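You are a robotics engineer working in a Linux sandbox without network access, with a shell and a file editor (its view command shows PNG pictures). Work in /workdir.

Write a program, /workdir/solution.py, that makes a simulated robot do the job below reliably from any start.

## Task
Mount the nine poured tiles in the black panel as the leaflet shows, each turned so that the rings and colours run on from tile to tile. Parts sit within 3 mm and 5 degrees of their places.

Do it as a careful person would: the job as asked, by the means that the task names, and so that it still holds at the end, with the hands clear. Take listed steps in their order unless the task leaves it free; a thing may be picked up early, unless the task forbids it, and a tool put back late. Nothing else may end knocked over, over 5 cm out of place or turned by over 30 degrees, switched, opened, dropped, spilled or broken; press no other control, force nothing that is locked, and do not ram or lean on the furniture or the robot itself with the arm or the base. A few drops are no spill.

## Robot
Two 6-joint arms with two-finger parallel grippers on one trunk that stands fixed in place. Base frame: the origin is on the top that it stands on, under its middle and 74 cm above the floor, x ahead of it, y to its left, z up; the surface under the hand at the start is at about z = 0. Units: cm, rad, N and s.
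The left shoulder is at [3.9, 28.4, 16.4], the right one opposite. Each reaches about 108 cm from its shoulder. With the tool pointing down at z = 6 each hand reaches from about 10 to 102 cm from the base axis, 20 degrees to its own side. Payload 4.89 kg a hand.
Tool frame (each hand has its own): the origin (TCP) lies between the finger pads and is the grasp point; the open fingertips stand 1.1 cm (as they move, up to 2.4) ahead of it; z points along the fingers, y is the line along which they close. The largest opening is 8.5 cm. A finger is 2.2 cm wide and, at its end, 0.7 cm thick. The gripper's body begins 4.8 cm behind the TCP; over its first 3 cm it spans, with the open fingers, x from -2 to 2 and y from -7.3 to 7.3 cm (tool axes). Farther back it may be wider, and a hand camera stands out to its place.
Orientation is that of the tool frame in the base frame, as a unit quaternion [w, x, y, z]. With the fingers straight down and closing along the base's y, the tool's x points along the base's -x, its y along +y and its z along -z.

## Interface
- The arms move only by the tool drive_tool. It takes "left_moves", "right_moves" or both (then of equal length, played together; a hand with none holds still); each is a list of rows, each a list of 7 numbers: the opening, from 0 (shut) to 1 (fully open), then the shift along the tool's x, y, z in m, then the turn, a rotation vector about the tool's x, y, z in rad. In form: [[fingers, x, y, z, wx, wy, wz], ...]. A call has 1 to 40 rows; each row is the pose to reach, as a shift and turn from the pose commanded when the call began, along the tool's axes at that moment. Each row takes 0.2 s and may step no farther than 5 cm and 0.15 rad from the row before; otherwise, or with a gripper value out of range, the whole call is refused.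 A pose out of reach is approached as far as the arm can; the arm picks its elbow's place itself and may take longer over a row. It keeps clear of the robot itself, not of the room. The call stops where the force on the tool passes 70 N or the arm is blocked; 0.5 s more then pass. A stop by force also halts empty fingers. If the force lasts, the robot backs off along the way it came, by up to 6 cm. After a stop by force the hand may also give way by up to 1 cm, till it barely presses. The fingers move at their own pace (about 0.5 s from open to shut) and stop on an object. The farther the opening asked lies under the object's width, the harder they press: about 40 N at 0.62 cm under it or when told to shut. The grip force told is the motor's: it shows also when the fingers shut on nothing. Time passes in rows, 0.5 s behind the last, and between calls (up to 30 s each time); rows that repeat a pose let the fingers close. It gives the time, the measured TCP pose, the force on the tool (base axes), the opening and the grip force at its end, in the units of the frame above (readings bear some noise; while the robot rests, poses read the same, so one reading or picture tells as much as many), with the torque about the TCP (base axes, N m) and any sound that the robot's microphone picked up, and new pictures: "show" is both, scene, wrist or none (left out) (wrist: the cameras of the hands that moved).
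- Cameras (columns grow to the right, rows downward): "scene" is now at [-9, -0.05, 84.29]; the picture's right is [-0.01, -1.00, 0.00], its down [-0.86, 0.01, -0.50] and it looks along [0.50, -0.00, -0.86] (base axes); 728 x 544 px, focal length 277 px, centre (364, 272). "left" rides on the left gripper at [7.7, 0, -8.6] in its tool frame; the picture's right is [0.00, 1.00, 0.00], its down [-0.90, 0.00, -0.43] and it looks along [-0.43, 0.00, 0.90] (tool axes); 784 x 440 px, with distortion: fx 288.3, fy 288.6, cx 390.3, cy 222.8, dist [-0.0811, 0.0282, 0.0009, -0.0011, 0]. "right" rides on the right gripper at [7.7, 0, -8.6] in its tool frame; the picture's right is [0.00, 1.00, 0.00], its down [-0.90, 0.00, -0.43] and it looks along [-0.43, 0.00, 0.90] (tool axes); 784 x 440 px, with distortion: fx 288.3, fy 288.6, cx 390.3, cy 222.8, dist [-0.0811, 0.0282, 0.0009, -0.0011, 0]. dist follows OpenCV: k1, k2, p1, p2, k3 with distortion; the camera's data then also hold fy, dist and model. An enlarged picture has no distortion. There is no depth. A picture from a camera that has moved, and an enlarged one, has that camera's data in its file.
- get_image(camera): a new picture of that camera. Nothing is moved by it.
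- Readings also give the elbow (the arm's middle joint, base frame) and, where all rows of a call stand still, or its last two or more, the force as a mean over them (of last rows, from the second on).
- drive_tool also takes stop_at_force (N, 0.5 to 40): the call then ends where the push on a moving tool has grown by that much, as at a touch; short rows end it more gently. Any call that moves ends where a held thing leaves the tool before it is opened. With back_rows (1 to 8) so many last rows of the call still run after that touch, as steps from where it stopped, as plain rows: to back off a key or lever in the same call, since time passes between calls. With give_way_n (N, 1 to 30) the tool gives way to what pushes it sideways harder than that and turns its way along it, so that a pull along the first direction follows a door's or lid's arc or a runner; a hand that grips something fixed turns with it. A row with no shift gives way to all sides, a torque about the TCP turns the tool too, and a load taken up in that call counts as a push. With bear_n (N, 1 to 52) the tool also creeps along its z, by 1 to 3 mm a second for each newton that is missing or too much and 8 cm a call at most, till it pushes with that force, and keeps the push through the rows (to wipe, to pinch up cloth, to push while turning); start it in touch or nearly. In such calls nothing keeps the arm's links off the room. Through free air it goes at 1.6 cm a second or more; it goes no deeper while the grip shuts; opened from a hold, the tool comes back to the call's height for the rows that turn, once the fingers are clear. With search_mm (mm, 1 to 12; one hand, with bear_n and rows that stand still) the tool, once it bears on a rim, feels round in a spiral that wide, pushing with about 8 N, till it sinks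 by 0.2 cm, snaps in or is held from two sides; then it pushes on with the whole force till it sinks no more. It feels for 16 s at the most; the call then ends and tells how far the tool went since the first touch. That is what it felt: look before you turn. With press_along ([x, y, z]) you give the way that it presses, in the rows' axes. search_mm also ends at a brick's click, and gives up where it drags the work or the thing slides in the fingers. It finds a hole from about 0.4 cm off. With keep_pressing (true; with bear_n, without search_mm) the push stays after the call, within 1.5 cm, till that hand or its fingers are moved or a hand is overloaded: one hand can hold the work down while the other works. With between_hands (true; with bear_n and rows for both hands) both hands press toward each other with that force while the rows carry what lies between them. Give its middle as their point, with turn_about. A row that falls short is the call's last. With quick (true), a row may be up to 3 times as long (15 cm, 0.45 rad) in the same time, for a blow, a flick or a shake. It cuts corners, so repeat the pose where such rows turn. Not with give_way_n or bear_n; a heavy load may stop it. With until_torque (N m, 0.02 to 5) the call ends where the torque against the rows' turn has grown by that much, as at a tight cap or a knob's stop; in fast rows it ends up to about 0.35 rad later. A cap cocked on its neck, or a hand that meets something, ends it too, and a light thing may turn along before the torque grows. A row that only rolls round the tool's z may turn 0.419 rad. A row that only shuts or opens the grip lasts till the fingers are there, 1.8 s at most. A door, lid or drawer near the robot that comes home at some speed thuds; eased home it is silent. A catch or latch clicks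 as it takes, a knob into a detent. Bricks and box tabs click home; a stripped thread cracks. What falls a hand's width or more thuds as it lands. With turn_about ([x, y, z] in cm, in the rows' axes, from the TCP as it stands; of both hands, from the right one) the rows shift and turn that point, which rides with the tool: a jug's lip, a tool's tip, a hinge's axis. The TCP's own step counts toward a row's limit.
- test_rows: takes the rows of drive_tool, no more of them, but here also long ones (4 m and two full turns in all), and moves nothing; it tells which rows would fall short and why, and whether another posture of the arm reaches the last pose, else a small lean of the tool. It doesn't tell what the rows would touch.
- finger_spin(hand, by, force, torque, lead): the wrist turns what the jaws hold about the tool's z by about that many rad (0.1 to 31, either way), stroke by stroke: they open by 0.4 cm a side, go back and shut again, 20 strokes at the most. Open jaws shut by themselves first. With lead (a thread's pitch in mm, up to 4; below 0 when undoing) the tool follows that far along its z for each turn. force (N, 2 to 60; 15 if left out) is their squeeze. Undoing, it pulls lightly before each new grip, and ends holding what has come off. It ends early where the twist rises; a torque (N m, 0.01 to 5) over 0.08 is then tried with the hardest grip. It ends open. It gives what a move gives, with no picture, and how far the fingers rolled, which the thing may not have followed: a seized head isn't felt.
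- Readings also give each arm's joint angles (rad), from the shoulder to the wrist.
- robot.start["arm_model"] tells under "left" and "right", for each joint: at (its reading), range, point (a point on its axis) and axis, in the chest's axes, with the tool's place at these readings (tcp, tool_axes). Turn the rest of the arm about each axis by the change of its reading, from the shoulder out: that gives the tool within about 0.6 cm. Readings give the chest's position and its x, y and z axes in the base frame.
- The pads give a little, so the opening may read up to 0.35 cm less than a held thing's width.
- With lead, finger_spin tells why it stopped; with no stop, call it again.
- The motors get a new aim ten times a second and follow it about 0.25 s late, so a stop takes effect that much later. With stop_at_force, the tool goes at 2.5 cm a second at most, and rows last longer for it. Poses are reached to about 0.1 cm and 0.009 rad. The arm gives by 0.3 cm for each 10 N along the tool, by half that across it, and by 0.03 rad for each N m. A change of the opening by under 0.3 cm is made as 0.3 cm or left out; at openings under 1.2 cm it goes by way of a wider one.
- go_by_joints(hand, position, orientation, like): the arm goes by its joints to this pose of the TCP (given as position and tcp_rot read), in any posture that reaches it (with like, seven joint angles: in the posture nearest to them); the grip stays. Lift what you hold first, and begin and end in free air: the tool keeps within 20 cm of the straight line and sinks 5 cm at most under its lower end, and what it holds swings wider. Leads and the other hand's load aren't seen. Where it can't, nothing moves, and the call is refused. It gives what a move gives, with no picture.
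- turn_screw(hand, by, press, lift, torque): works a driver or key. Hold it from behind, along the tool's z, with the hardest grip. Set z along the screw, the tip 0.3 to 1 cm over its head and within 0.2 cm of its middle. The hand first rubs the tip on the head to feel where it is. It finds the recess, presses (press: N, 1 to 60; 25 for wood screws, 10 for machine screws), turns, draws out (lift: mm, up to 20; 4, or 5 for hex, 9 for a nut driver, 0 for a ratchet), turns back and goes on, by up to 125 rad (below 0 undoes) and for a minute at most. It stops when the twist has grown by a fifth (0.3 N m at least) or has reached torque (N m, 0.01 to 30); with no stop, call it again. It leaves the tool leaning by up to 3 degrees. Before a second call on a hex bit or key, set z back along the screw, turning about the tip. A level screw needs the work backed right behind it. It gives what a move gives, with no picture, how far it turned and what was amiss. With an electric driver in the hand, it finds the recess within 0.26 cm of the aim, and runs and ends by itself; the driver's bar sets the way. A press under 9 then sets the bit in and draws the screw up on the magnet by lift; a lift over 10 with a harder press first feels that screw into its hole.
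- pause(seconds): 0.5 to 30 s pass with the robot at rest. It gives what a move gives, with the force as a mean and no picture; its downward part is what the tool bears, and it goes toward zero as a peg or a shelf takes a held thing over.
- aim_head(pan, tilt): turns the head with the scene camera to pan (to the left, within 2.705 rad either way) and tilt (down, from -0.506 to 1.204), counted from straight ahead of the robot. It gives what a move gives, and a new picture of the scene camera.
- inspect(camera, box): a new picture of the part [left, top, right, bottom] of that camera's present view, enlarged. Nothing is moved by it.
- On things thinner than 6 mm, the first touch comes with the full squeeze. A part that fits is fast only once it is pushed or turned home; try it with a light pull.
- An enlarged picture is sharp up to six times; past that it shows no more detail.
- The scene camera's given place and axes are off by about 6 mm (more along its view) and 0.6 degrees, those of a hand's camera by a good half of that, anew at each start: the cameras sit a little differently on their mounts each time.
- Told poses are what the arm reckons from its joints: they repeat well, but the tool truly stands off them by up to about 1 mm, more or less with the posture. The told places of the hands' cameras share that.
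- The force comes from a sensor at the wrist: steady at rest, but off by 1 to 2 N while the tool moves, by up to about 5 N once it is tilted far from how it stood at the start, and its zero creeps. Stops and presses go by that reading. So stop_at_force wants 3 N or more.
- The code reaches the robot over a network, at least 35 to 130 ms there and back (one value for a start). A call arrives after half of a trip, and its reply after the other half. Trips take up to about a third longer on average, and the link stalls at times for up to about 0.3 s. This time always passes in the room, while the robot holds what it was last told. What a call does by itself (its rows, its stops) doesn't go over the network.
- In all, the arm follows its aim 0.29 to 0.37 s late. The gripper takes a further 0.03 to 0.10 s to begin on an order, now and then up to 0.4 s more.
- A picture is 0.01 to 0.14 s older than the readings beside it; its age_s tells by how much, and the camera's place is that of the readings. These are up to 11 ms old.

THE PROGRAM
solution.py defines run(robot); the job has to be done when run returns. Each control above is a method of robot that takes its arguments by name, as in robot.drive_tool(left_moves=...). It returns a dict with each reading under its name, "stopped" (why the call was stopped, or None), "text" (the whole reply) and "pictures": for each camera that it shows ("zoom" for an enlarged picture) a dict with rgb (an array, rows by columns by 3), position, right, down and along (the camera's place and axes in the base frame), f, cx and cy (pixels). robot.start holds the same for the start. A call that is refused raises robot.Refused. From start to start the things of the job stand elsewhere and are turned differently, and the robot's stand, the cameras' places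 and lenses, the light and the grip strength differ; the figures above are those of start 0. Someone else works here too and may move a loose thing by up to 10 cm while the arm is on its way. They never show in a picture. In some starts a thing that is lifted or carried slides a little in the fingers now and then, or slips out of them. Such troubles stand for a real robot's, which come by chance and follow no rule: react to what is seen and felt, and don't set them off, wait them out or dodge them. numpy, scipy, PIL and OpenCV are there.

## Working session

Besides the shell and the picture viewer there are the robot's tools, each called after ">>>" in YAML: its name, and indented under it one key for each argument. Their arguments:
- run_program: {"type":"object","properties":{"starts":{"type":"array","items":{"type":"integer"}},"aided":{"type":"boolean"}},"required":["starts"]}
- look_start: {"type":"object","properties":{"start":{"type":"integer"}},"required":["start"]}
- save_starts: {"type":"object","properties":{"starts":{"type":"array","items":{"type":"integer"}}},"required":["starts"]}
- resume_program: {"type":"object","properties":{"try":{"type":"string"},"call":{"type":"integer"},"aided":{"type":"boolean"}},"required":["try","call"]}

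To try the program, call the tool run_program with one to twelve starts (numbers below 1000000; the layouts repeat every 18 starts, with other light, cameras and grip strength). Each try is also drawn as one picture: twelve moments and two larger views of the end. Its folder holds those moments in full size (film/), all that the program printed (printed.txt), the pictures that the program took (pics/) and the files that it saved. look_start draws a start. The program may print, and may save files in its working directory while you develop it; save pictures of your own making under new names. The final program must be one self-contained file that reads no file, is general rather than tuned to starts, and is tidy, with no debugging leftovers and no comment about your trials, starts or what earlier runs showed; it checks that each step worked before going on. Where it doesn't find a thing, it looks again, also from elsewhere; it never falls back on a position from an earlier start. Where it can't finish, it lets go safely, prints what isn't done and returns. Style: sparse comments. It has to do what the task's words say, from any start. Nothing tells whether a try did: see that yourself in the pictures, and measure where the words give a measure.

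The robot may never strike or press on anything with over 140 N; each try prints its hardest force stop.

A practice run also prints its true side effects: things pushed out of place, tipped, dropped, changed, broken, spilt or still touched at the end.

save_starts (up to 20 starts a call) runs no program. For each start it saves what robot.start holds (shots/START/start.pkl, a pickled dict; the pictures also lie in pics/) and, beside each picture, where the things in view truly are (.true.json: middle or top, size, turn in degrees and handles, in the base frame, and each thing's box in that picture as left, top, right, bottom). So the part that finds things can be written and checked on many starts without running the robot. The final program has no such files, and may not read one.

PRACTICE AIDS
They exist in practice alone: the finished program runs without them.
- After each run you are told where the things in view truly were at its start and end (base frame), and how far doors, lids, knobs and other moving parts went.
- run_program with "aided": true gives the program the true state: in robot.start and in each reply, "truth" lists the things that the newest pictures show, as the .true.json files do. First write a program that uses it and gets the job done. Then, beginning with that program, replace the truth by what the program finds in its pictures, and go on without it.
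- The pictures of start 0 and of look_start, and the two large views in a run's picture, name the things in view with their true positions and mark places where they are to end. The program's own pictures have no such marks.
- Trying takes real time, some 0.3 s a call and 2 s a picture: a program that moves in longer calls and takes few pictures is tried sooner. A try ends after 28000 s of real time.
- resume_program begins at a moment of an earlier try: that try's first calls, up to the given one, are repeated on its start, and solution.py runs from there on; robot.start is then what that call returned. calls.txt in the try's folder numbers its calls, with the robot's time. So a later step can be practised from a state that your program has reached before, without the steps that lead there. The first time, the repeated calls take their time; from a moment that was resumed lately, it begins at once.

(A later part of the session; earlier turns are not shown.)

```bash
cd /workdir; python3 dev/summ.py 013
```

```text
== 013_start12
   [   83 #38]   held [ 0.07 -0.05  1.16] [ 0.64  0.33 -0.06] score 0.96 err(-0.05 0.05 -0.01 yaw -0.6 tilt 0.3/0) w 5.0
   [  114 #55]   held [ 0.01 -0.08  1.15] [-0.96 -0.    0.33] score 0.98 err(-0.01 0.06 -0.10 yaw 0.3 tilt 0.7/0) w 5.0
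   [  115 #58]   held [ 0.   -0.08  1.15] [-0.59 -0.11  0.16] score 0.96 err(0.01 0.13 -0.09 yaw -0.4 tilt 0.6/0) w 5.0
   [  179 #103] CHECK red True off [-0.01  0.01 -0.05] mis 0.17 like 0.95 agree 0.90 err(-0.00 0.16 -0.04 yaw -0.3 tilt 2.0/0)
   [  206 #120]   guarded stopped in row 12 (left hand): the force on the tool changed by as much as was asked; the commanded pose now l z 4.59 F [0.2, -0.4, 1.2] w 5.0
   [  341 #204] mount [-0.63  2.76  1.33] [-0.15 -0.55  1.19] miss 1.677 err(1.84 1.67 0.00 yaw -0.7 tilt 0.0/0)
   [  344 #207] mount [0.49 0.48 0.25] [-0.1  -9.2  19.03] miss 1.797 err(1.91 -0.48 0.00 yaw -20.5 tilt 0.0/0)
   [  348 #210] mount [-0.03  1.13  0.56] [-0.15 -8.7  18.01] miss 1.670 err(1.69 0.36 0.00 yaw -19.4 tilt 0.0/0)
   [  352 #213] mount [-0.03  1.13  0.56] [-0.15 -8.7  18.01] miss 1.670 err(1.69 0.36 0.00 yaw -19.4 tilt 0.0/0)
   the right camera's views of the panel do not agree
   [  366 #225] mount [-0.64  2.77  1.36] [-0.1  -0.48  1.06] miss 1.655 err(1.81 1.67 0.00 yaw -0.5 tilt 0.0/0)
   [  369 #228] mount [-0.64  2.77  1.36] [-0.1  -0.48  1.06] miss 1.655 err(1.81 1.67 0.00 yaw -0.5 tilt 0.0/0)
   [  373 #231] mount [-0.17  1.11  0.58] [-0.1  -8.18 17.07] miss 0.971 err(2.42 -0.49 0.00 yaw -18.3 tilt 0.0/0)
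   [  376 #234] mount [-0.17  1.11  0.58] [-0.1  -8.18 17.07] miss 0.971 err(2.42 -0.49 0.00 yaw -18.3 tilt 0.0/0)
   the right camera's views of the panel do not agree
   [  391 #246] mount [-0.64  2.76  1.35] [-0.13 -0.46  1.09] miss 1.671 err(1.83 1.67 0.00 yaw -0.6 tilt 0.0/0)
   [  394 #249] mount [-0.64  2.76  1.35] [-0.13 -0.46  1.09] miss 1.671 err(1.83 1.67 0.00 yaw -0.6 tilt 0.0/0)
   [  398 #252] mount [-0.16  1.11  0.57] [-0.16 -8.14 16.88] miss 1.009 err(2.43 -0.46 0.00 yaw -18.1 tilt 0.0/0)
   [  402 #255] mount [-0.16  1.11  0.57] [-0.16 -8.14 16.88] miss 1.009 err(2.43 -0.46 0.00 yaw -18.1 tilt 0.0/0)
   the right camera's views of the panel do not agree
   [  416 #267] mount [-0.63  2.77  1.36] [-0.09 -0.54  1.24] miss 1.688 err(1.82 1.68 0.00 yaw -0.7 tilt 0.0/0)
   [  419 #270] mount [-0.63  2.77  1.36] [-0.09 -0.54  1.24] miss 1.688 err(1.82 1.68 0.00 yaw -0.7 tilt 0.0/0)
   [  423 #273] mount [-0.15  1.1   0.57] [-0.17 -8.24 17.27] miss 0.957 err(2.41 -0.49 0.00 yaw -18.5 tilt 0.0/0)
   [  426 #276] mount [-0.15  1.1   0.57] [-0.17 -8.24 17.27] miss 0.957 err(2.41 -0.49 0.00 yaw -18.5 tilt 0.0/0)
   the right camera's views of the panel do not agree
   [  445 #285] review 8 0.14/0.97 0.17/0.98 0.29/0.97 0.11/0.97 0.22/0.98 0.20/0.97 0.10/0.97 0.22/0.98 agree 0.99
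   [  445 #285] survey ['centre', 'green', 'orange', 'pink', 'purple', 'red', 'teal', 'yellow'] panel err(-0.29 1.72 -0.12 yaw 0.1 tilt 0.8/0) blue(20,40,2.1)0.95
   [  485 #306] mount [-0.15  1.07  0.55] [-0.14 -8.4  17.43] miss 0.924 err(1.93 -0.51 0.00 yaw -18.7 tilt 0.0/0)
   [  489 #309] mount [-0.15  1.07  0.55] [-0.14 -8.4  17.43] miss 0.924 err(1.93 -0.51 0.00 yaw -18.7 tilt 0.0/0)
   the right camera's views of the panel do not agree
   [  511 #327] mount [-0.19  1.1   0.58] [-0.15 -8.2  16.98] miss 0.967 err(1.95 -0.46 0.00 yaw -18.2 tilt 0.0/0)
   [  515 #330] mount [-0.19  1.1   0.58] [-0.15 -8.2  16.98] miss 0.967 err(1.95 -0.46 0.00 yaw -18.2 tilt 0.0/0)
   the right camera's views of the panel do not agree
   [  534 #339] review 8 0.14/0.97 0.17/0.98 0.29/0.97 0.11/0.97 0.22/0.98 0.20/0.97 0.11/0.97 0.22/0.98 agree 0.99
   [  534 #339] survey ['centre', 'green', 'orange', 'pink', 'purple', 'red', 'teal', 'yellow'] panel err(-0.29 1.72 -0.13 yaw 0.1 tilt 0.8/0) blue(20,40,2.1)0.95
   [  573 #360] mount [-0.15  1.05  0.54] [-0.18 -8.4  17.34] miss 0.976 err(1.93 -0.51 0.00 yaw -18.6 tilt 0.0/0)
   [  577 #363] mount [-0.15  1.05  0.54] [-0.18 -8.4  17.34] miss 0.976 err(1.93 -0.51 0.00 yaw -18.6 tilt 0.0/0)
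   the right camera's views of the panel do not agree
   [  599 #381] mount [-0.18  1.1   0.57] [-0.14 -8.23 17.05] miss 1.001 err(1.95 -0.48 0.00 yaw -18.3 tilt 0.0/0)
   [  603 #384] mount [-0.18  1.1   0.57] [-0.14 -8.23 17.05] miss 1.001 err(1.95 -0.48 0.00 yaw -18.3 tilt 0.0/0)
   the right camera's views of the panel do not agree
   [  622 #393] review 8 0.14/0.97 0.17/0.98 0.29/0.97 0.11/0.97 0.22/0.98 0.20/0.97 0.11/0.97 0.22/0.98 agree 0.99
   [  622 #393] survey ['centre', 'green', 'orange', 'pink', 'purple', 'red', 'teal', 'yellow'] panel err(-0.29 1.72 -0.12 yaw 0.1 tilt 0.8/0) blue(20,40,2.1)0.95
   [  661 #414] mount [-0.22  1.05  0.55] [-0.2  -8.16 16.95] miss 0.967 err(1.96 -0.49 0.00 yaw -18.2 tilt 0.0/0)
   [  665 #417] mount [-0.22  1.05  0.55] [-0.2  -8.16 16.95] miss 0.967 err(1.96 -0.49 0.00 yaw -18.2 tilt 0.0/0)
   the right camera's views of the panel do not agree
   [  687 #435] mount [-0.15  1.06  0.56] [-0.14 -8.45 17.24] miss 0.956 err(1.94 -0.52 0.00 yaw -18.6 tilt 0.0/0)
   [  691 #438] mount [-0.15  1.06  0.56] [-0.14 -8.45 17.24] miss 0.956 err(1.94 -0.52 0.00 yaw -18.6 tilt 0.0/0)
   the right camera's views of the panel do not agree
   [  713 #456] mount [-0.13  1.05  0.57] [-0.12 -8.57 17.65] miss 0.949 err(1.92 -0.54 0.00 yaw -19.0 tilt 0.0/0)
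   [  717 #459] mount [-0.13  1.05  0.57] [-0.12 -8.57 17.65] miss 0.949 err(1.92 -0.54 0.00 yaw -19.0 tilt 0.0/0)
   the right camera's views of the panel do not agree
   [  739 #477] mount [-0.15  1.07  0.56] [-0.11 -8.42 17.36] miss 0.972 err(1.92 -0.52 0.00 yaw -18.7 tilt 0.0/0)
   [  743 #480] mount [-0.15  1.07  0.56] [-0.11 -8.42 17.36] miss 0.972 err(1.92 -0.52 0.00 yaw -18.7 tilt 0.0/0)
   the right camera's views of the panel do not agree
   [  762 #489] review 8 0.14/0.97 0.17/0.98 0.29/0.97 0.11/0.97 0.22/0.98 0.20/0.97 0.11/0.97 0.22/0.98 agree 0.99
   [  762 #489] survey ['centre', 'green', 'orange', 'pink', 'purple', 'red', 'teal', 'yellow'] panel err(-0.29 1.73 -0.13 yaw 0.1 tilt 0.8/0) blue(20,40,2.1)0.95
   [  801 #510] mount [-0.17  1.08  0.57] [-0.11 -8.32 17.15] miss 0.949 err(1.95 -0.49 0.00 yaw -18.4 tilt 0.0/0)
   [  805 #513] mount [-0.17  1.08  0.57] [-0.11 -8.32 17.15] miss 0.949 err(1.95 -0.49 0.00 yaw -18.4 tilt 0.0/0)
   the right camera's views of the panel do not agree
   noway 0 {'surv': 0.93, 'miss': 1.797, 'held': 0.77, 'pan': 0.97, 'mis': 0.17, 'like': 0.83} [  812 #521] cpu 80
== 013_start15
   [   76 #32] STOP/SOUND drive_tool stopped in row 6 (right hand): the held thing left the tool; the commanded pose is now the measured one []
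   the right arm did not arrive: stopped in row 6 (right hand): the held thing left the tool; the commanded pose is now the measured one
   [  178 #86] STOP/SOUND drive_tool stopped in row 4 (left hand): the held thing left the tool; the commanded pose is now the measured one []
   the left arm did not arrive: stopped in row 4 (left hand): the held thing left the tool; the commanded pose is now the measured one
   [  180 #88] look yellow err(0.07 -0.11 -0.42 yaw 0.4 tilt 4.9/0) {'yellow': 0.97, 'red': 0.98, 'pink': 0.98} agree 0.96
   [  399 #293] plan blue right open 6.4 room inf cost 1.43 roll 0.95 held [-0.1  0.   1.6] lean [-0.01 -0.2  -0.  ] way 4
   [  428 #312] CHECK blue True off [-0.09 -0.05 -0.21] mis 0.24 like 0.89 agree 0.92 err(0.06 0.05 -0.15 yaw -0.4 tilt 0.9/0)
   [  446 #321] review 9 0.16/0.97 0.07/0.97 0.06/0.98 0.08/0.97 0.09/0.98 0.09/0.98 0.07/0.97 0.11/0.98 0.05/0.97 agree 0.86
   All nine tiles are mounted.
   noway 55 {'surv': 0.93, 'miss': 0.029, 'held': 0.73, 'pan': 0.94, 'mis': 0.24, 'like': 0.87} [  446 #321] cpu 48
== 013_start2
   [   80 #36]   held [-0.    0.04  1.63] [-0.14  1.36 -0.06] score 0.88 err(0.05 0.06 0.03 yaw 0.2 tilt 1.1/1) w 5.0
   [   82 #39]   held [-0.01  0.01  1.66] [-0.2   1.48 -0.03] score 0.88 err(0.09 0.09 -0.04 yaw -0.3 tilt 0.3/0) w 5.0
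   [  111 #57]   held [ 0.21 -0.03  1.96] [ 0.79  1.15 -0.42] score 1.00 err(0.01 0.02 -0.11 yaw -0.1 tilt 1.5/2) w 5.0
   [  112 #60]   held [ 0.23 -0.01  1.97] [ 0.77  1.37 -0.37] score 1.00 err(0.12 0.01 -0.09 yaw -0.0 tilt 0.1/1) w 5.0
   noway 0 {'surv': 0.89, 'miss': 0.042, 'held': 0.85, 'pan': 0.94, 'mis': 0.1, 'like': 0.91} [  180 #108] cpu 24
== 013_start3
   [  144 #81]   guarded stopped in row 7 (left hand): the force on the tool changed by as much as was asked; the commanded pose now li z 5.06 F [-0.3, 0.2, -0.2] w 4.99
   [  278 #181]   held [ 0.16 -0.08  1.91] [ 0.4   1.44 -0.19] score 0.92 err(0.00 -0.07 -0.02 yaw -0.3 tilt 1.4/1) w 4.99
   [  280 #184]   held [ 0.17 -0.06  1.94] [ 0.42  1.61 -0.16] score 0.90 err(0.08 -0.08 -0.02 yaw 0.2 tilt 0.4/1) w 4.99
   [  331 #217] review 9 0.05/0.97 0.03/0.97 0.07/0.97 0.01/0.97 0.08/0.98 0.05/0.98 0.02/0.98 0.06/0.97 0.05/0.98 agree 0.92
   All nine tiles are mounted.
   noway 0 {'surv': 0.91, 'miss': 0.044, 'held': 0.75, 'pan': 0.85, 'mis': 0.15, 'like': 0.85} [  331 #217] cpu 35
== 013_start4
   [   79 #35]   held [ 0.15 -0.03  1.23] [1.71 2.11 0.05] score 0.94 err(0.01 -0.00 -0.03 yaw -0.1 tilt 3.0/3) w 5.02
   [   80 #38]   held [ 0.14 -0.02  1.23] [2.51 2.14 0.06] score 0.88 err(-0.02 -0.02 -0.07 yaw -0.4 tilt 0.5/0) w 5.02
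   [  226 #127] look teal err(0.06 -0.06 -0.05 yaw -0.4 tilt 0.0/0) {'teal': 0.92, 'orange': 0.89} agree 0.33
   [  250 #144] CHECK teal False off [-0.16  0.04 -0.4 ] mis 0.56 like 0.93 agree 0.83 err(0.14 0.03 -0.39 yaw 0.1 tilt 3.1/0)
   [  250 #145] plan teal right open 6.4 room 0.00 cost 2.65 roll 0.67 held [0.   0.   1.59] lean [-0.01 -0.05 -0.  ] way 1
   [  251 #147] look teal err(0.14 0.07 -0.46 yaw -0.2 tilt 3.3/0) {'teal': 0.95} agree 0.85
   no hand can get at the teal tile
   [  251 #148] plan teal right open 6.4 room -0.06 cost 2.87 roll 0.66 held [0.   0.   1.59] lean [-0.01 -0.06 -0.  ] way 1
   [  255 #150] look teal err(0.14 0.07 -0.45 yaw -0.2 tilt 3.2/0) {'teal': 0.95} agree 0.83
   [  255 #151] plan teal right open 6.4 room 0.05 cost 3.10 roll 0.65 held [1.3  0.   1.59] lean [-0.   -0.06 -0.  ] way 1
   [  267 #159]   held [1.51 0.02 1.23] [-0.43 -3.26 -0.21] score 0.94 err(0.09 -0.07 -0.08 yaw -0.3 tilt 3.3/3) w 5.02
   [  268 #162]   held [1.52 0.02 1.2 ] [-0.77 -3.14 -0.08] score 0.94 err(0.05 -0.09 -0.01 yaw -0.1 tilt 0.6/1) w 5.02
   [  279 #170] look orange err(0.42 0.00 -0.87 yaw 6.5 tilt 22.9/0) {'orange': 0.9} agree 0.36
   [  286 #174]   guarded stopped in row 9 (right hand): the force on the tool changed by as much as was asked; the commanded pose now l z 3.24 F [0.7, -1.4, 2.6] w 6.44
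   the fingers met something at the orange tile
   [  364 #223] CHECK green False off [0.05 0.03 0.2 ] mis 0.33 like 0.89 agree 0.90 err(0.18 -0.02 0.22 yaw -0.8 tilt 2.0/0)
   [  364 #224] plan green left open 5.7 room 0.28 cost 2.39 roll -1.06 held [-0.   -0.    1.59] lean [-0.02  0.03  0.  ] way 3
   the green tile is not where it was
   [  449 #276] review 9 0.02/0.97 0.04/0.95 0.06/0.97 0.10/0.97 0.06/0.98 0.07/0.97 0.05/0.97 0.02/0.97 0.04/0.96 agree 0.80
   All nine tiles are mounted.
   noway 0 {'surv': 0.93, 'miss': 0.031, 'held': 0.75, 'pan': 0.82, 'mis': 0.56, 'like': 0.86} [  449 #276] cpu 38
== 013_start5
   [   65 #26] look centre err(0.05 -0.10 -0.23 yaw -0.2 tilt 0.3/0) {'centre': 0.96, 'green': 0.97} agree 0.97
   [   83 #35]   held [ 0.23 -0.09  1.12] [ 0.19  0.48 -0.46] score 0.92 err(0.02 -0.02 -0.05 yaw -0.6 tilt 0.7/1) w 5.0
   [   84 #38]   held [ 0.26 -0.1   1.04] [ 0.33  0.51 -0.36] score 0.92 err(0.07 -0.04 0.01 yaw -0.2 tilt 0.1/1) w 5.0
   [  119 #60]   guarded stopped in row 11 (left hand): the force on the tool changed by as much as was asked; the commanded pose now l z 4.5 F [0.0, -0.2, -0.1] w 5.0
   [  169 #95]   held [ 0.01 -0.1   1.13] [ 0.63 -0.32 -0.2 ] score 0.96 err(0.00 0.06 -0.06 yaw -0.1 tilt 0.8/0) w 5.0
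   [  171 #98]   held [ 0.08 -0.09  1.16] [ 0.81 -0.1  -0.25] score 0.98 err(0.05 -0.01 -0.07 yaw -0.1 tilt 0.2/1) w 5.0
   [  257 #163] CHECK green True off [-0.01 -0.07  0.1 ] mis 0.19 like 0.90 agree 0.98 err(-0.09 -0.05 0.12 yaw -0.4 tilt 1.5/0)
   [  329 #203] mount [-0.4   2.86  0.96] [-0.2  -0.31  0.05] miss 1.643 err(1.78 1.66 0.00 yaw -0.3 tilt 0.0/0)
   [  331 #206] mount [ 0.52  0.61 -0.1 ] [-0.22 -8.84 18.  ] miss 1.941 err(1.92 -0.51 0.00 yaw -20.2 tilt 0.0/0)
   [  335 #209] mount [-0.01  1.34  0.25] [-0.21 -8.44 17.11] miss 1.614 err(1.73 0.40 0.00 yaw -19.2 tilt 0.0/0)
   [  339 #212] mount [2.16 1.11 0.13] [ -0.13 -15.13  31.15] miss 1.320 err(0.80 -0.56 0.00 yaw -34.7 tilt 0.0/0)
   the right camera's views of the panel do not agree
   [  354 #224] mount [-0.37  2.85  0.97] [-0.21 -0.56  0.5 ] miss 1.640 err(1.80 1.65 0.00 yaw -0.8 tilt 0.0/0)
   [  356 #227] mount [ 0.57  0.67 -0.08] [-0.05 -9.03 18.3 ] miss 1.888 err(1.92 -0.51 0.00 yaw -20.5 tilt 0.0/0)
   [  360 #230] mount [0.05 1.38 0.24] [-0.09 -8.52 17.28] miss 1.645 err(1.71 0.37 0.00 yaw -19.4 tilt 0.0/0)
   [  364 #233] mount [2.12 1.14 0.14] [ -0.04 -14.91  30.82] miss 1.365 err(0.79 -0.54 0.00 yaw -34.3 tilt 0.0/0)
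   the right camera's views of the panel do not agree
   [  378 #245] mount [-0.37  2.88  0.98] [-0.16 -0.48  0.4 ] miss 1.626 err(1.79 1.66 0.00 yaw -0.7 tilt 0.0/0)
   [  381 #248] mount [ 0.51  0.63 -0.08] [-0.2  -8.84 17.91] miss 1.914 err(1.93 -0.49 0.00 yaw -20.1 tilt 0.0/0)
   [  385 #251] mount [0.02 1.36 0.26] [-0.23 -8.51 17.25] miss 1.617 err(1.70 0.40 0.00 yaw -19.3 tilt 0.0/0)
   [  389 #254] mount [2.19 1.11 0.14] [ -0.19 -15.19  31.25] miss 1.300 err(0.78 -0.54 0.00 yaw -34.9 tilt 0.0/0)
   the right camera's views of the panel do not agree
   [  403 #266] mount [-0.38  2.86  0.97] [-0.16 -0.59  0.7 ] miss 1.624 err(1.80 1.65 0.00 yaw -1.0 tilt 0.0/0)
   [  406 #269] mount [ 0.55  0.65 -0.09] [-0.12 -9.02 18.37] miss 1.887 err(1.93 -0.50 0.00 yaw -20.6 tilt 0.0/0)
   [  410 #272] mount [0.08 1.37 0.25] [-0.16 -8.69 17.72] miss 1.638 err(1.68 0.37 0.00 yaw -19.8 tilt 0.0/0)
   [  414 #275] mount [2.16 1.14 0.14] [ -0.12 -15.06  31.19] miss 1.328 err(0.78 -0.54 0.00 yaw -34.7 tilt 0.0/0)
   the right camera's views of the panel do not agree
   [  433 #284] review 8 0.06/0.98 0.05/0.96 0.04/0.97 0.03/0.96 0.09/0.98 0.06/0.97 0.06/0.98 0.01/0.97 agree 0.86
   [  433 #284] survey ['centre', 'green', 'orange', 'pink', 'purple', 'red', 'teal', 'yellow'] panel err(-0.04 -0.01 0.30 yaw -0.3 tilt 0.2/0) blue(26,33,2.1)0.96
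   [  463 #299] mount [-0.38  2.87  0.97] [-0.15 -0.41  0.17] miss 1.626 err(1.78 1.66 0.00 yaw -0.5 tilt 0.0/0)
   [  466 #302] mount [ 0.53  0.65 -0.08] [-0.06 -8.96 18.08] miss 1.916 err(1.93 -0.52 0.00 yaw -20.3 tilt 0.0/0)
   [  470 #305] mount [0.01 1.38 0.27] [-0.09 -8.54 17.22] miss 1.638 err(1.72 0.39 0.00 yaw -19.3 tilt 0.0/0)
   [  474 #308] mount [2.12 1.12 0.15] [ -0.08 -14.92  30.67] miss 1.351 err(0.79 -0.56 0.00 yaw -34.2 tilt 0.0/0)
   the right camera's views of the panel do not agree
   [  489 #320] mount [-0.37  2.81  0.94] [-0.3  -0.56  0.51] miss 1.644 err(1.79 1.65 0.00 yaw -0.8 tilt 0.0/0)
   [  492 #323] mount [ 0.52  0.67 -0.09] [-0.11 -8.82 17.93] miss 1.878 err(1.90 -0.49 0.00 yaw -20.1 tilt 0.0/0)
   [  496 #326] mount [0.03 1.39 0.25] [-0.12 -8.47 17.21] miss 1.611 err(1.68 0.39 0.00 yaw -19.3 tilt 0.0/0)
   [  500 #329] mount [2.14 1.13 0.14] [ -0.08 -14.95  30.97] miss 1.285 err(0.77 -0.54 0.00 yaw -34.5 tilt 0.0/0)
   the right camera's views of the panel do not agree
   [  520 #338] review 8 0.06/0.98 0.05/0.96 0.04/0.97 0.03/0.96 0.09/0.98 0.06/0.97 0.06/0.98 0.01/0.97 agree 0.87
   [  520 #338] survey ['centre', 'green', 'orange', 'pink', 'purple', 'red', 'teal', 'yellow'] panel err(-0.04 -0.01 0.30 yaw -0.3 tilt 0.2/0) blue(26,33,2.1)0.96
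   [  551 #353] mount [-0.41  2.89  0.98] [-0.12 -0.34  0.18] miss 1.627 err(1.79 1.66 0.00 yaw -0.4 tilt 0.0/0)
   [  554 #356] mount [ 0.51  0.65 -0.09] [-0.11 -8.89 18.03] miss 1.931 err(1.92 -0.51 0.00 yaw -20.2 tilt 0.0/0)
   [  558 #359] mount [-0.01  1.38  0.26] [-0.12 -8.49 17.18] miss 1.652 err(1.71 0.40 0.00 yaw -19.3 tilt 0.0/0)
   [  562 #362] mount [2.14 1.13 0.14] [ -0.08 -15.05  30.93] miss 1.355 err(0.78 -0.55 0.00 yaw -34.5 tilt 0.0/0)
   the right camera's views of the panel do not agree
   [  577 #374] mount [-0.38  2.83  0.96] [-0.24 -0.41  0.23] miss 1.603 err(1.78 1.66 0.00 yaw -0.5 tilt 0.0/0)
   [  580 #377] mount [ 0.5   0.62 -0.1 ] [-0.18 -8.75 17.57] miss 1.933 err(1.92 -0.48 0.00 yaw -19.7 tilt 0.0/0)
   [  584 #380] mount [0.   1.33 0.25] [-0.17 -8.35 16.76] miss 1.641 err(1.70 0.39 0.00 yaw -18.8 tilt 0.0/0)
   [  588 #383] mount [2.13 1.08 0.13] [ -0.12 -14.89  30.59] miss 1.372 err(0.77 -0.56 0.00 yaw -34.1 tilt 0.0/0)
   the right camera's views of the panel do not agree
   [  607 #392] review 8 0.06/0.98 0.05/0.96 0.04/0.97 0.03/0.96 0.09/0.98 0.06/0.97 0.06/0.98 0.01/0.97 agree 0.87
   [  607 #392] survey ['centre', 'green', 'orange', 'pink', 'purple', 'red', 'teal', 'yellow'] panel err(-0.04 -0.01 0.30 yaw -0.3 tilt 0.2/0) blue(26,33,2.1)0.96
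   [  639 #407] mount [-0.37  2.84  0.96] [-0.24 -0.51  0.34] miss 1.615 err(1.80 1.67 0.00 yaw -0.6 tilt 0.0/0)
   [  642 #410] mount [ 0.54  0.66 -0.08] [-0.02 -8.98 18.08] miss 1.875 err(1.91 -0.51 0.00 yaw -20.3 tilt 0.0/0)
   [  646 #413] mount [0.12 1.37 0.27] [-0.07 -8.78 17.63] miss 1.627 err(1.65 0.34 0.00 yaw -19.8 tilt 0.0/0)
   [  650 #416] mount [2.16 1.14 0.16] [ -0.04 -15.07  30.94] miss 1.305 err(0.76 -0.54 0.00 yaw -34.5 tilt 0.0/0)
   the right camera's views of the panel do not agree
   [  665 #428] mount [-0.39  2.86  0.98] [-0.17 -0.58  0.64] miss 1.649 err(1.80 1.64 0.00 yaw -0.9 tilt 0.0/0)
   [  668 #431] mount [ 0.49  0.66 -0.08] [-0.12 -8.73 17.8 ] miss 1.860 err(1.91 -0.49 0.00 yaw -19.9 tilt 0.0/0)
   [  672 #434] mount [-0.01  1.37  0.26] [-0.13 -8.28 16.87] miss 1.648 err(1.69 0.39 0.00 yaw -18.9 tilt 0.0/0)
   [  676 #437] mount [2.1  1.11 0.12] [ -0.07 -14.76  30.48] miss 1.357 err(0.79 -0.55 0.00 yaw -34.0 tilt 0.0/0)
   the right camera's views of the panel do not agree
   [  692 #449] mount [-0.4   2.87  0.98] [-0.17 -0.33  0.13] miss 1.616 err(1.79 1.67 0.00 yaw -0.4 tilt 0.0/0)
   [  694 #452] mount [ 0.51  0.63 -0.08] [-0.15 -8.82 17.83] miss 1.930 err(1.93 -0.49 0.00 yaw -20.0 tilt 0.0/0)
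   [  698 #455] mount [0.03 1.36 0.26] [-0.17 -8.49 17.15] miss 1.650 err(1.70 0.39 0.00 yaw -19.2 tilt 0.0/0)
   [  702 #458] mount [2.15 1.11 0.14] [ -0.14 -15.01  30.78] miss 1.375 err(0.79 -0.56 0.00 yaw -34.3 tilt 0.0/0)
   the right camera's views of the panel do not agree
   [  717 #470] mount [-0.37  2.86  0.96] [-0.2  -0.54  0.53] miss 1.622 err(1.79 1.65 0.00 yaw -0.8 tilt 0.0/0)
   [  720 #473] mount [ 0.49  0.7  -0.08] [-0.08 -8.76 17.74] miss 1.908 err(1.92 -0.48 0.00 yaw -19.9 tilt 0.0/0)
   [  724 #476] mount [-0.02  1.41  0.26] [-0.11 -8.35 16.96] miss 1.635 err(1.70 0.41 0.00 yaw -19.0 tilt 0.0/0)
   [  728 #479] mount [2.11 1.14 0.14] [ -0.05 -14.95  31.05] miss 1.341 err(0.76 -0.56 0.00 yaw -34.6 tilt 0.0/0)
   the right camera's views of the panel do not agree
   [  747 #488] review 8 0.06/0.98 0.05/0.96 0.04/0.97 0.03/0.96 0.09/0.98 0.06/0.97 0.06/0.98 0.01/0.97 agree 0.88
   [  747 #488] survey ['centre', 'green', 'orange', 'pink', 'purple', 'red', 'teal', 'yellow'] panel err(-0.04 -0.01 0.30 yaw -0.3 tilt 0.2/0) blue(26,33,2.1)0.96
   [  779 #503] mount [-0.38  2.89  0.97] [-0.14 -0.43  0.31] miss 1.622 err(1.79 1.66 0.00 yaw -0.6 tilt 0.0/0)
   [  782 #506] mount [ 0.5   0.66 -0.08] [-0.1  -8.78 17.8 ] miss 1.962 err(1.93 -0.49 0.00 yaw -19.9 tilt 0.0/0)
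   [  786 #509] mount [-0.01  1.38  0.27] [-0.09 -8.38 16.92] miss 1.650 err(1.73 0.40 0.00 yaw -19.0 tilt 0.0/0)
   [  790 #512] mount [2.18 1.14 0.15] [ -0.02 -15.08  31.02] miss 1.378 err(0.77 -0.57 0.00 yaw -34.6 tilt 0.0/0)
   the right camera's views of the panel do not agree
   noway 0 {'surv': 0.9, 'miss': 1.962, 'held': 0.81, 'pan': 0.94, 'mis': 0.19, 'like': 0.86} [  802 #521] cpu 81
```

```bash
cd /workdir/dev; ls; cat build.sh; cat p0_geo.py
```

```text
base.py
build.sh
dbg.py
ex1.py
ex2.py
ex3.py
ex4.py
ex5.py
ex6.py
faces.pkl
lib.py
lib2.py
mont.py
mount.pkl
p0_geo.py
p1_see.py
p2_arm.py
p3_job.py
summ.py
t1.py
t10.py
t11.py
t12.py
t13.py
t14.py
t15.py
t2.py
t3.py
t4.py
t5.py
t6.py
t7.py
t8.py
t9.py
#!/bin/bash
cd /workdir/dev
cat p0_geo.py p1_see.py p2_arm.py p3_job.py > ../solution.py
for extra in "$@"; do cat $extra >> ../solution.py; done
python3 -m py_compile ../solution.py && rm -rf ../__pycache__ && wc -l ../solution.py
"""Mount nine poured tiles in the black panel, as the leaflet shows. Lengths are in cm."""
import collections
import copy
import functools
import itertools

import cv2
import numpy as np
from scipy.ndimage import gaussian_filter1d
from scipy.optimize import least_squares
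from scipy.spatial.transform import Rotation

TILE, TILE_HEIGHT, PAINT, BEVEL = 5.0, 1.5, 0.56, 0.12
PANEL, PANEL_HEIGHT, PANEL_TOP = 21.2, 1.7, 2.3
PITCH, POCKET, POCKET_DEPTH, CHAMFER = 6.4, 5.13, 0.5, 0.09
BOARD_TOP = 0.6
SHEET_WIDTH, SHEET_LENGTH, SHEET_LEAN = 42.0, 30.3, np.radians(29.5)
# The leaflet's view from above: its middle on the sheet, and its side.
PLAN_MIDDLE, PLAN_SIDE = (12.55, 6.65), 10.25
PLAN_SCALE, PRINT_SHIFT = PLAN_SIDE / PANEL, (0.075, -0.08, 0)
FACE = 4.5
ALIKE, SURE = 0.68, 0.8
FAINT = 0.5

# Row and column in the view from above, in the order of the leaflet's steps.
CELLS = {"centre": (1, 1), "yellow": (2, 1), "purple": (0, 1), "red": (1, 2), "teal": (1, 0),
         "orange": (2, 2), "green": (2, 0), "pink": (0, 2), "blue": (0, 0)}

FULL_OPENING = 8.5
SQUEEZE, RELEASE = 4.3, 5.4
GRIP_DEPTHS, GRIP_OPENINGS = (0.85, 0.7, 0.5), (6.4, 5.7)
# Shift along the tile and lean of the tool, in the order in which they are tried.
GRIP_STYLES = ([(0, 0)], [(1.3, 0), (-1.3, 0), (0, 0.2), (0, -0.2)], [(0, 0.4), (0, -0.4)])
TRAVEL_Z, LOOK_Z = 8.0, 17.0
TABLE = (-3, 62, -52, 52)
NEAR_VIEW, WIDE_VIEW = [150, 40, 630, 400], [60, 0, 724, 375]


# ---------------------------------------------------------------- geometry

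def frame(position=(0, 0, 0), turn=(0, 0, 0)):
    T = np.eye(4)
    T[:3, :3] = Rotation.from_rotvec(turn).as_matrix()
    T[:3, 3] = position
    return T


def level(x, y, z, yaw=0.0):
    return frame((x, y, z), (0, 0, yaw))


DOWN = frame(turn=(np.pi, 0, 0))
inv = np.linalg.inv


def apply(T, points):
    return np.asarray(points, float) @ T[:3, :3].T + T[:3, 3]


def nudged(T, step):
    """T shifted by step[:3] and turned about its origin by step[3:], along the base's axes."""
    out = frame(turn=step[3:]) @ T
    out[:3, 3] = T[:3, 3] + step[:3]
    return out


def raised(T, height):
    return level(0, 0, height) @ T


def yaw_of(T):
    return np.arctan2(T[1, 0], T[0, 0])


def tilt_of(T):
    return np.arccos(min(1.0, abs(T[2, 2])))


def wrap(angle, period=2 * np.pi):
    return (angle + period / 2) % period - period / 2


def turn_between(A, B):
    return Rotation.from_matrix(A[:3, :3].T @ B[:3, :3]).as_rotvec()


def distance(A, B):
    return np.linalg.norm(A[:3, 3] - B[:3, 3])


def square(side):
    return side / 2 * np.array([[-1, 1, 0], [1, 1, 0], [1, -1, 0], [-1, -1, 0.0]])


def misplacement(A, B):
    """How far apart a tile's corners are in two poses."""
    return np.abs(apply(inv(A) @ B, square(TILE)) - square(TILE)).max()


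def interpolate(start, poses, step, turn):
    out = []
    for goal in poses:
        rotation = turn_between(start, goal)
        count = int(max(1, np.ceil(distance(start, goal) / step), np.ceil(np.linalg.norm(rotation) / turn)))
        for share in np.arange(1, count + 1) / count:
            T = start @ frame(turn=share * rotation)
            T[:3, 3] += share * (goal[:3, 3] - start[:3, 3])
            out.append(T)
        start = goal
    return out


class Box:
    def __init__(self, pose, low, high):
        self.pose, self.into = pose, inv(pose)
        self.low, self.high = np.minimum(low, high), np.maximum(low, high)

    def gap(self, points):
        local = apply(self.into, points)
        out = np.maximum(self.low - local, local - self.high)
        return np.linalg.norm(np.maximum(out, 0), axis=-1) + np.minimum(out.max(axis=-1), 0)

    def hides(self, eye, points):
        start = apply(self.into, eye)
        ray = apply(self.into, points) - start + 1e-9
        a, b = (self.low - start) / ray, (self.high - start) / ray
        enter, leave = np.minimum(a, b).max(axis=-1), np.maximum(a, b).min(axis=-1)
        return (enter < leave) & (enter < 1) & (leave > 0)

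    def grown(self, margin):
        return Box(self.pose, self.low - margin, self.high + margin)

    def surface(self, spacing):
        axes = [np.linspace(a, b, int((b - a) / spacing) + 2) for a, b in zip(self.low, self.high)]
        grid = np.stack(np.meshgrid(*axes), axis=-1).reshape(-1, 3)
        return apply(self.pose, grid[((grid == self.low) | (grid == self.high)).any(axis=1)])


def tile_box(T):
    return Box(T, (-TILE / 2, -TILE / 2, -TILE_HEIGHT), (TILE / 2, TILE / 2, 0))


def panel_box(T):
    return Box(T, (-PANEL / 2, -PANEL / 2, -PANEL_HEIGHT), (PANEL / 2, PANEL / 2, 0))


def sheet_frame(foot):
    return foot @ frame(turn=(np.pi / 2 - SHEET_LEAN, 0, 0))


def leaflet_box(foot):
    return Box(sheet_frame(foot), (-SHEET_WIDTH / 2, 0, -18), (SHEET_WIDTH / 2, SHEET_LENGTH, 0))


def seat(panel, name):
    row, column = CELLS[name]
    return panel @ level((column - 1) * PITCH, (1 - row) * PITCH, TILE_HEIGHT - POCKET_DEPTH)


def tips_ahead(opening):
    return np.interp(opening, (0, 5.0, 5.6, 6.5, 8.5), (2.41, 2.09, 1.97, 1.75, 1.09))


def finger_boxes(tool, opening):
    """Pads and their backs."""
    inner, tip = opening / 2, tips_ahead(opening)
    return [Box(tool, (-width, side * (inner + near), tip - 3.8), (width, side * (inner + far), tip - back))
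            for side in (-1, 1) for width, near, far, back in ((1.1, 0, 0.72, 0), (0.9, 0.72, 1.45, 0.62))]


def hand_boxes(tool, opening):
    """Fingers, their links and the palm."""
    inner, tip = opening / 2, tips_ahead(opening)
    return finger_boxes(tool, opening) + [Box(tool, (-2, -4.4, -8.8), (2, 4.4, -4.8))] + [
        Box(tool, (-1.2, side * inner, -8.8), (1.2, side * (inner + far), tip - back))
        for side in (-1, 1) for far, back in ((1.6, 3.6), (4.4, 4.6))]


@functools.lru_cache
def hand_points(opening):
    """Points on the whole hand with its camera and wrist, in the tool's frame."""
    tool = np.eye(4)
    boxes = hand_boxes(tool, opening) + [Box(tool, (-5.8, -4.5, -31), (4.5, 4.5, -8.4)),
                                         Box(tool, (4.5, -2, -13), (9.8, 2, -8.4))]
    return np.vstack([box.surface(0.35 if i < 4 else 2.0) for i, box in enumerate(boxes)])


def clearance(points, poses, boxes):
    cloud = np.vstack([apply(T, points) for T in poses])
    return min((box.gap(cloud).min() for box in boxes), default=np.inf)
```

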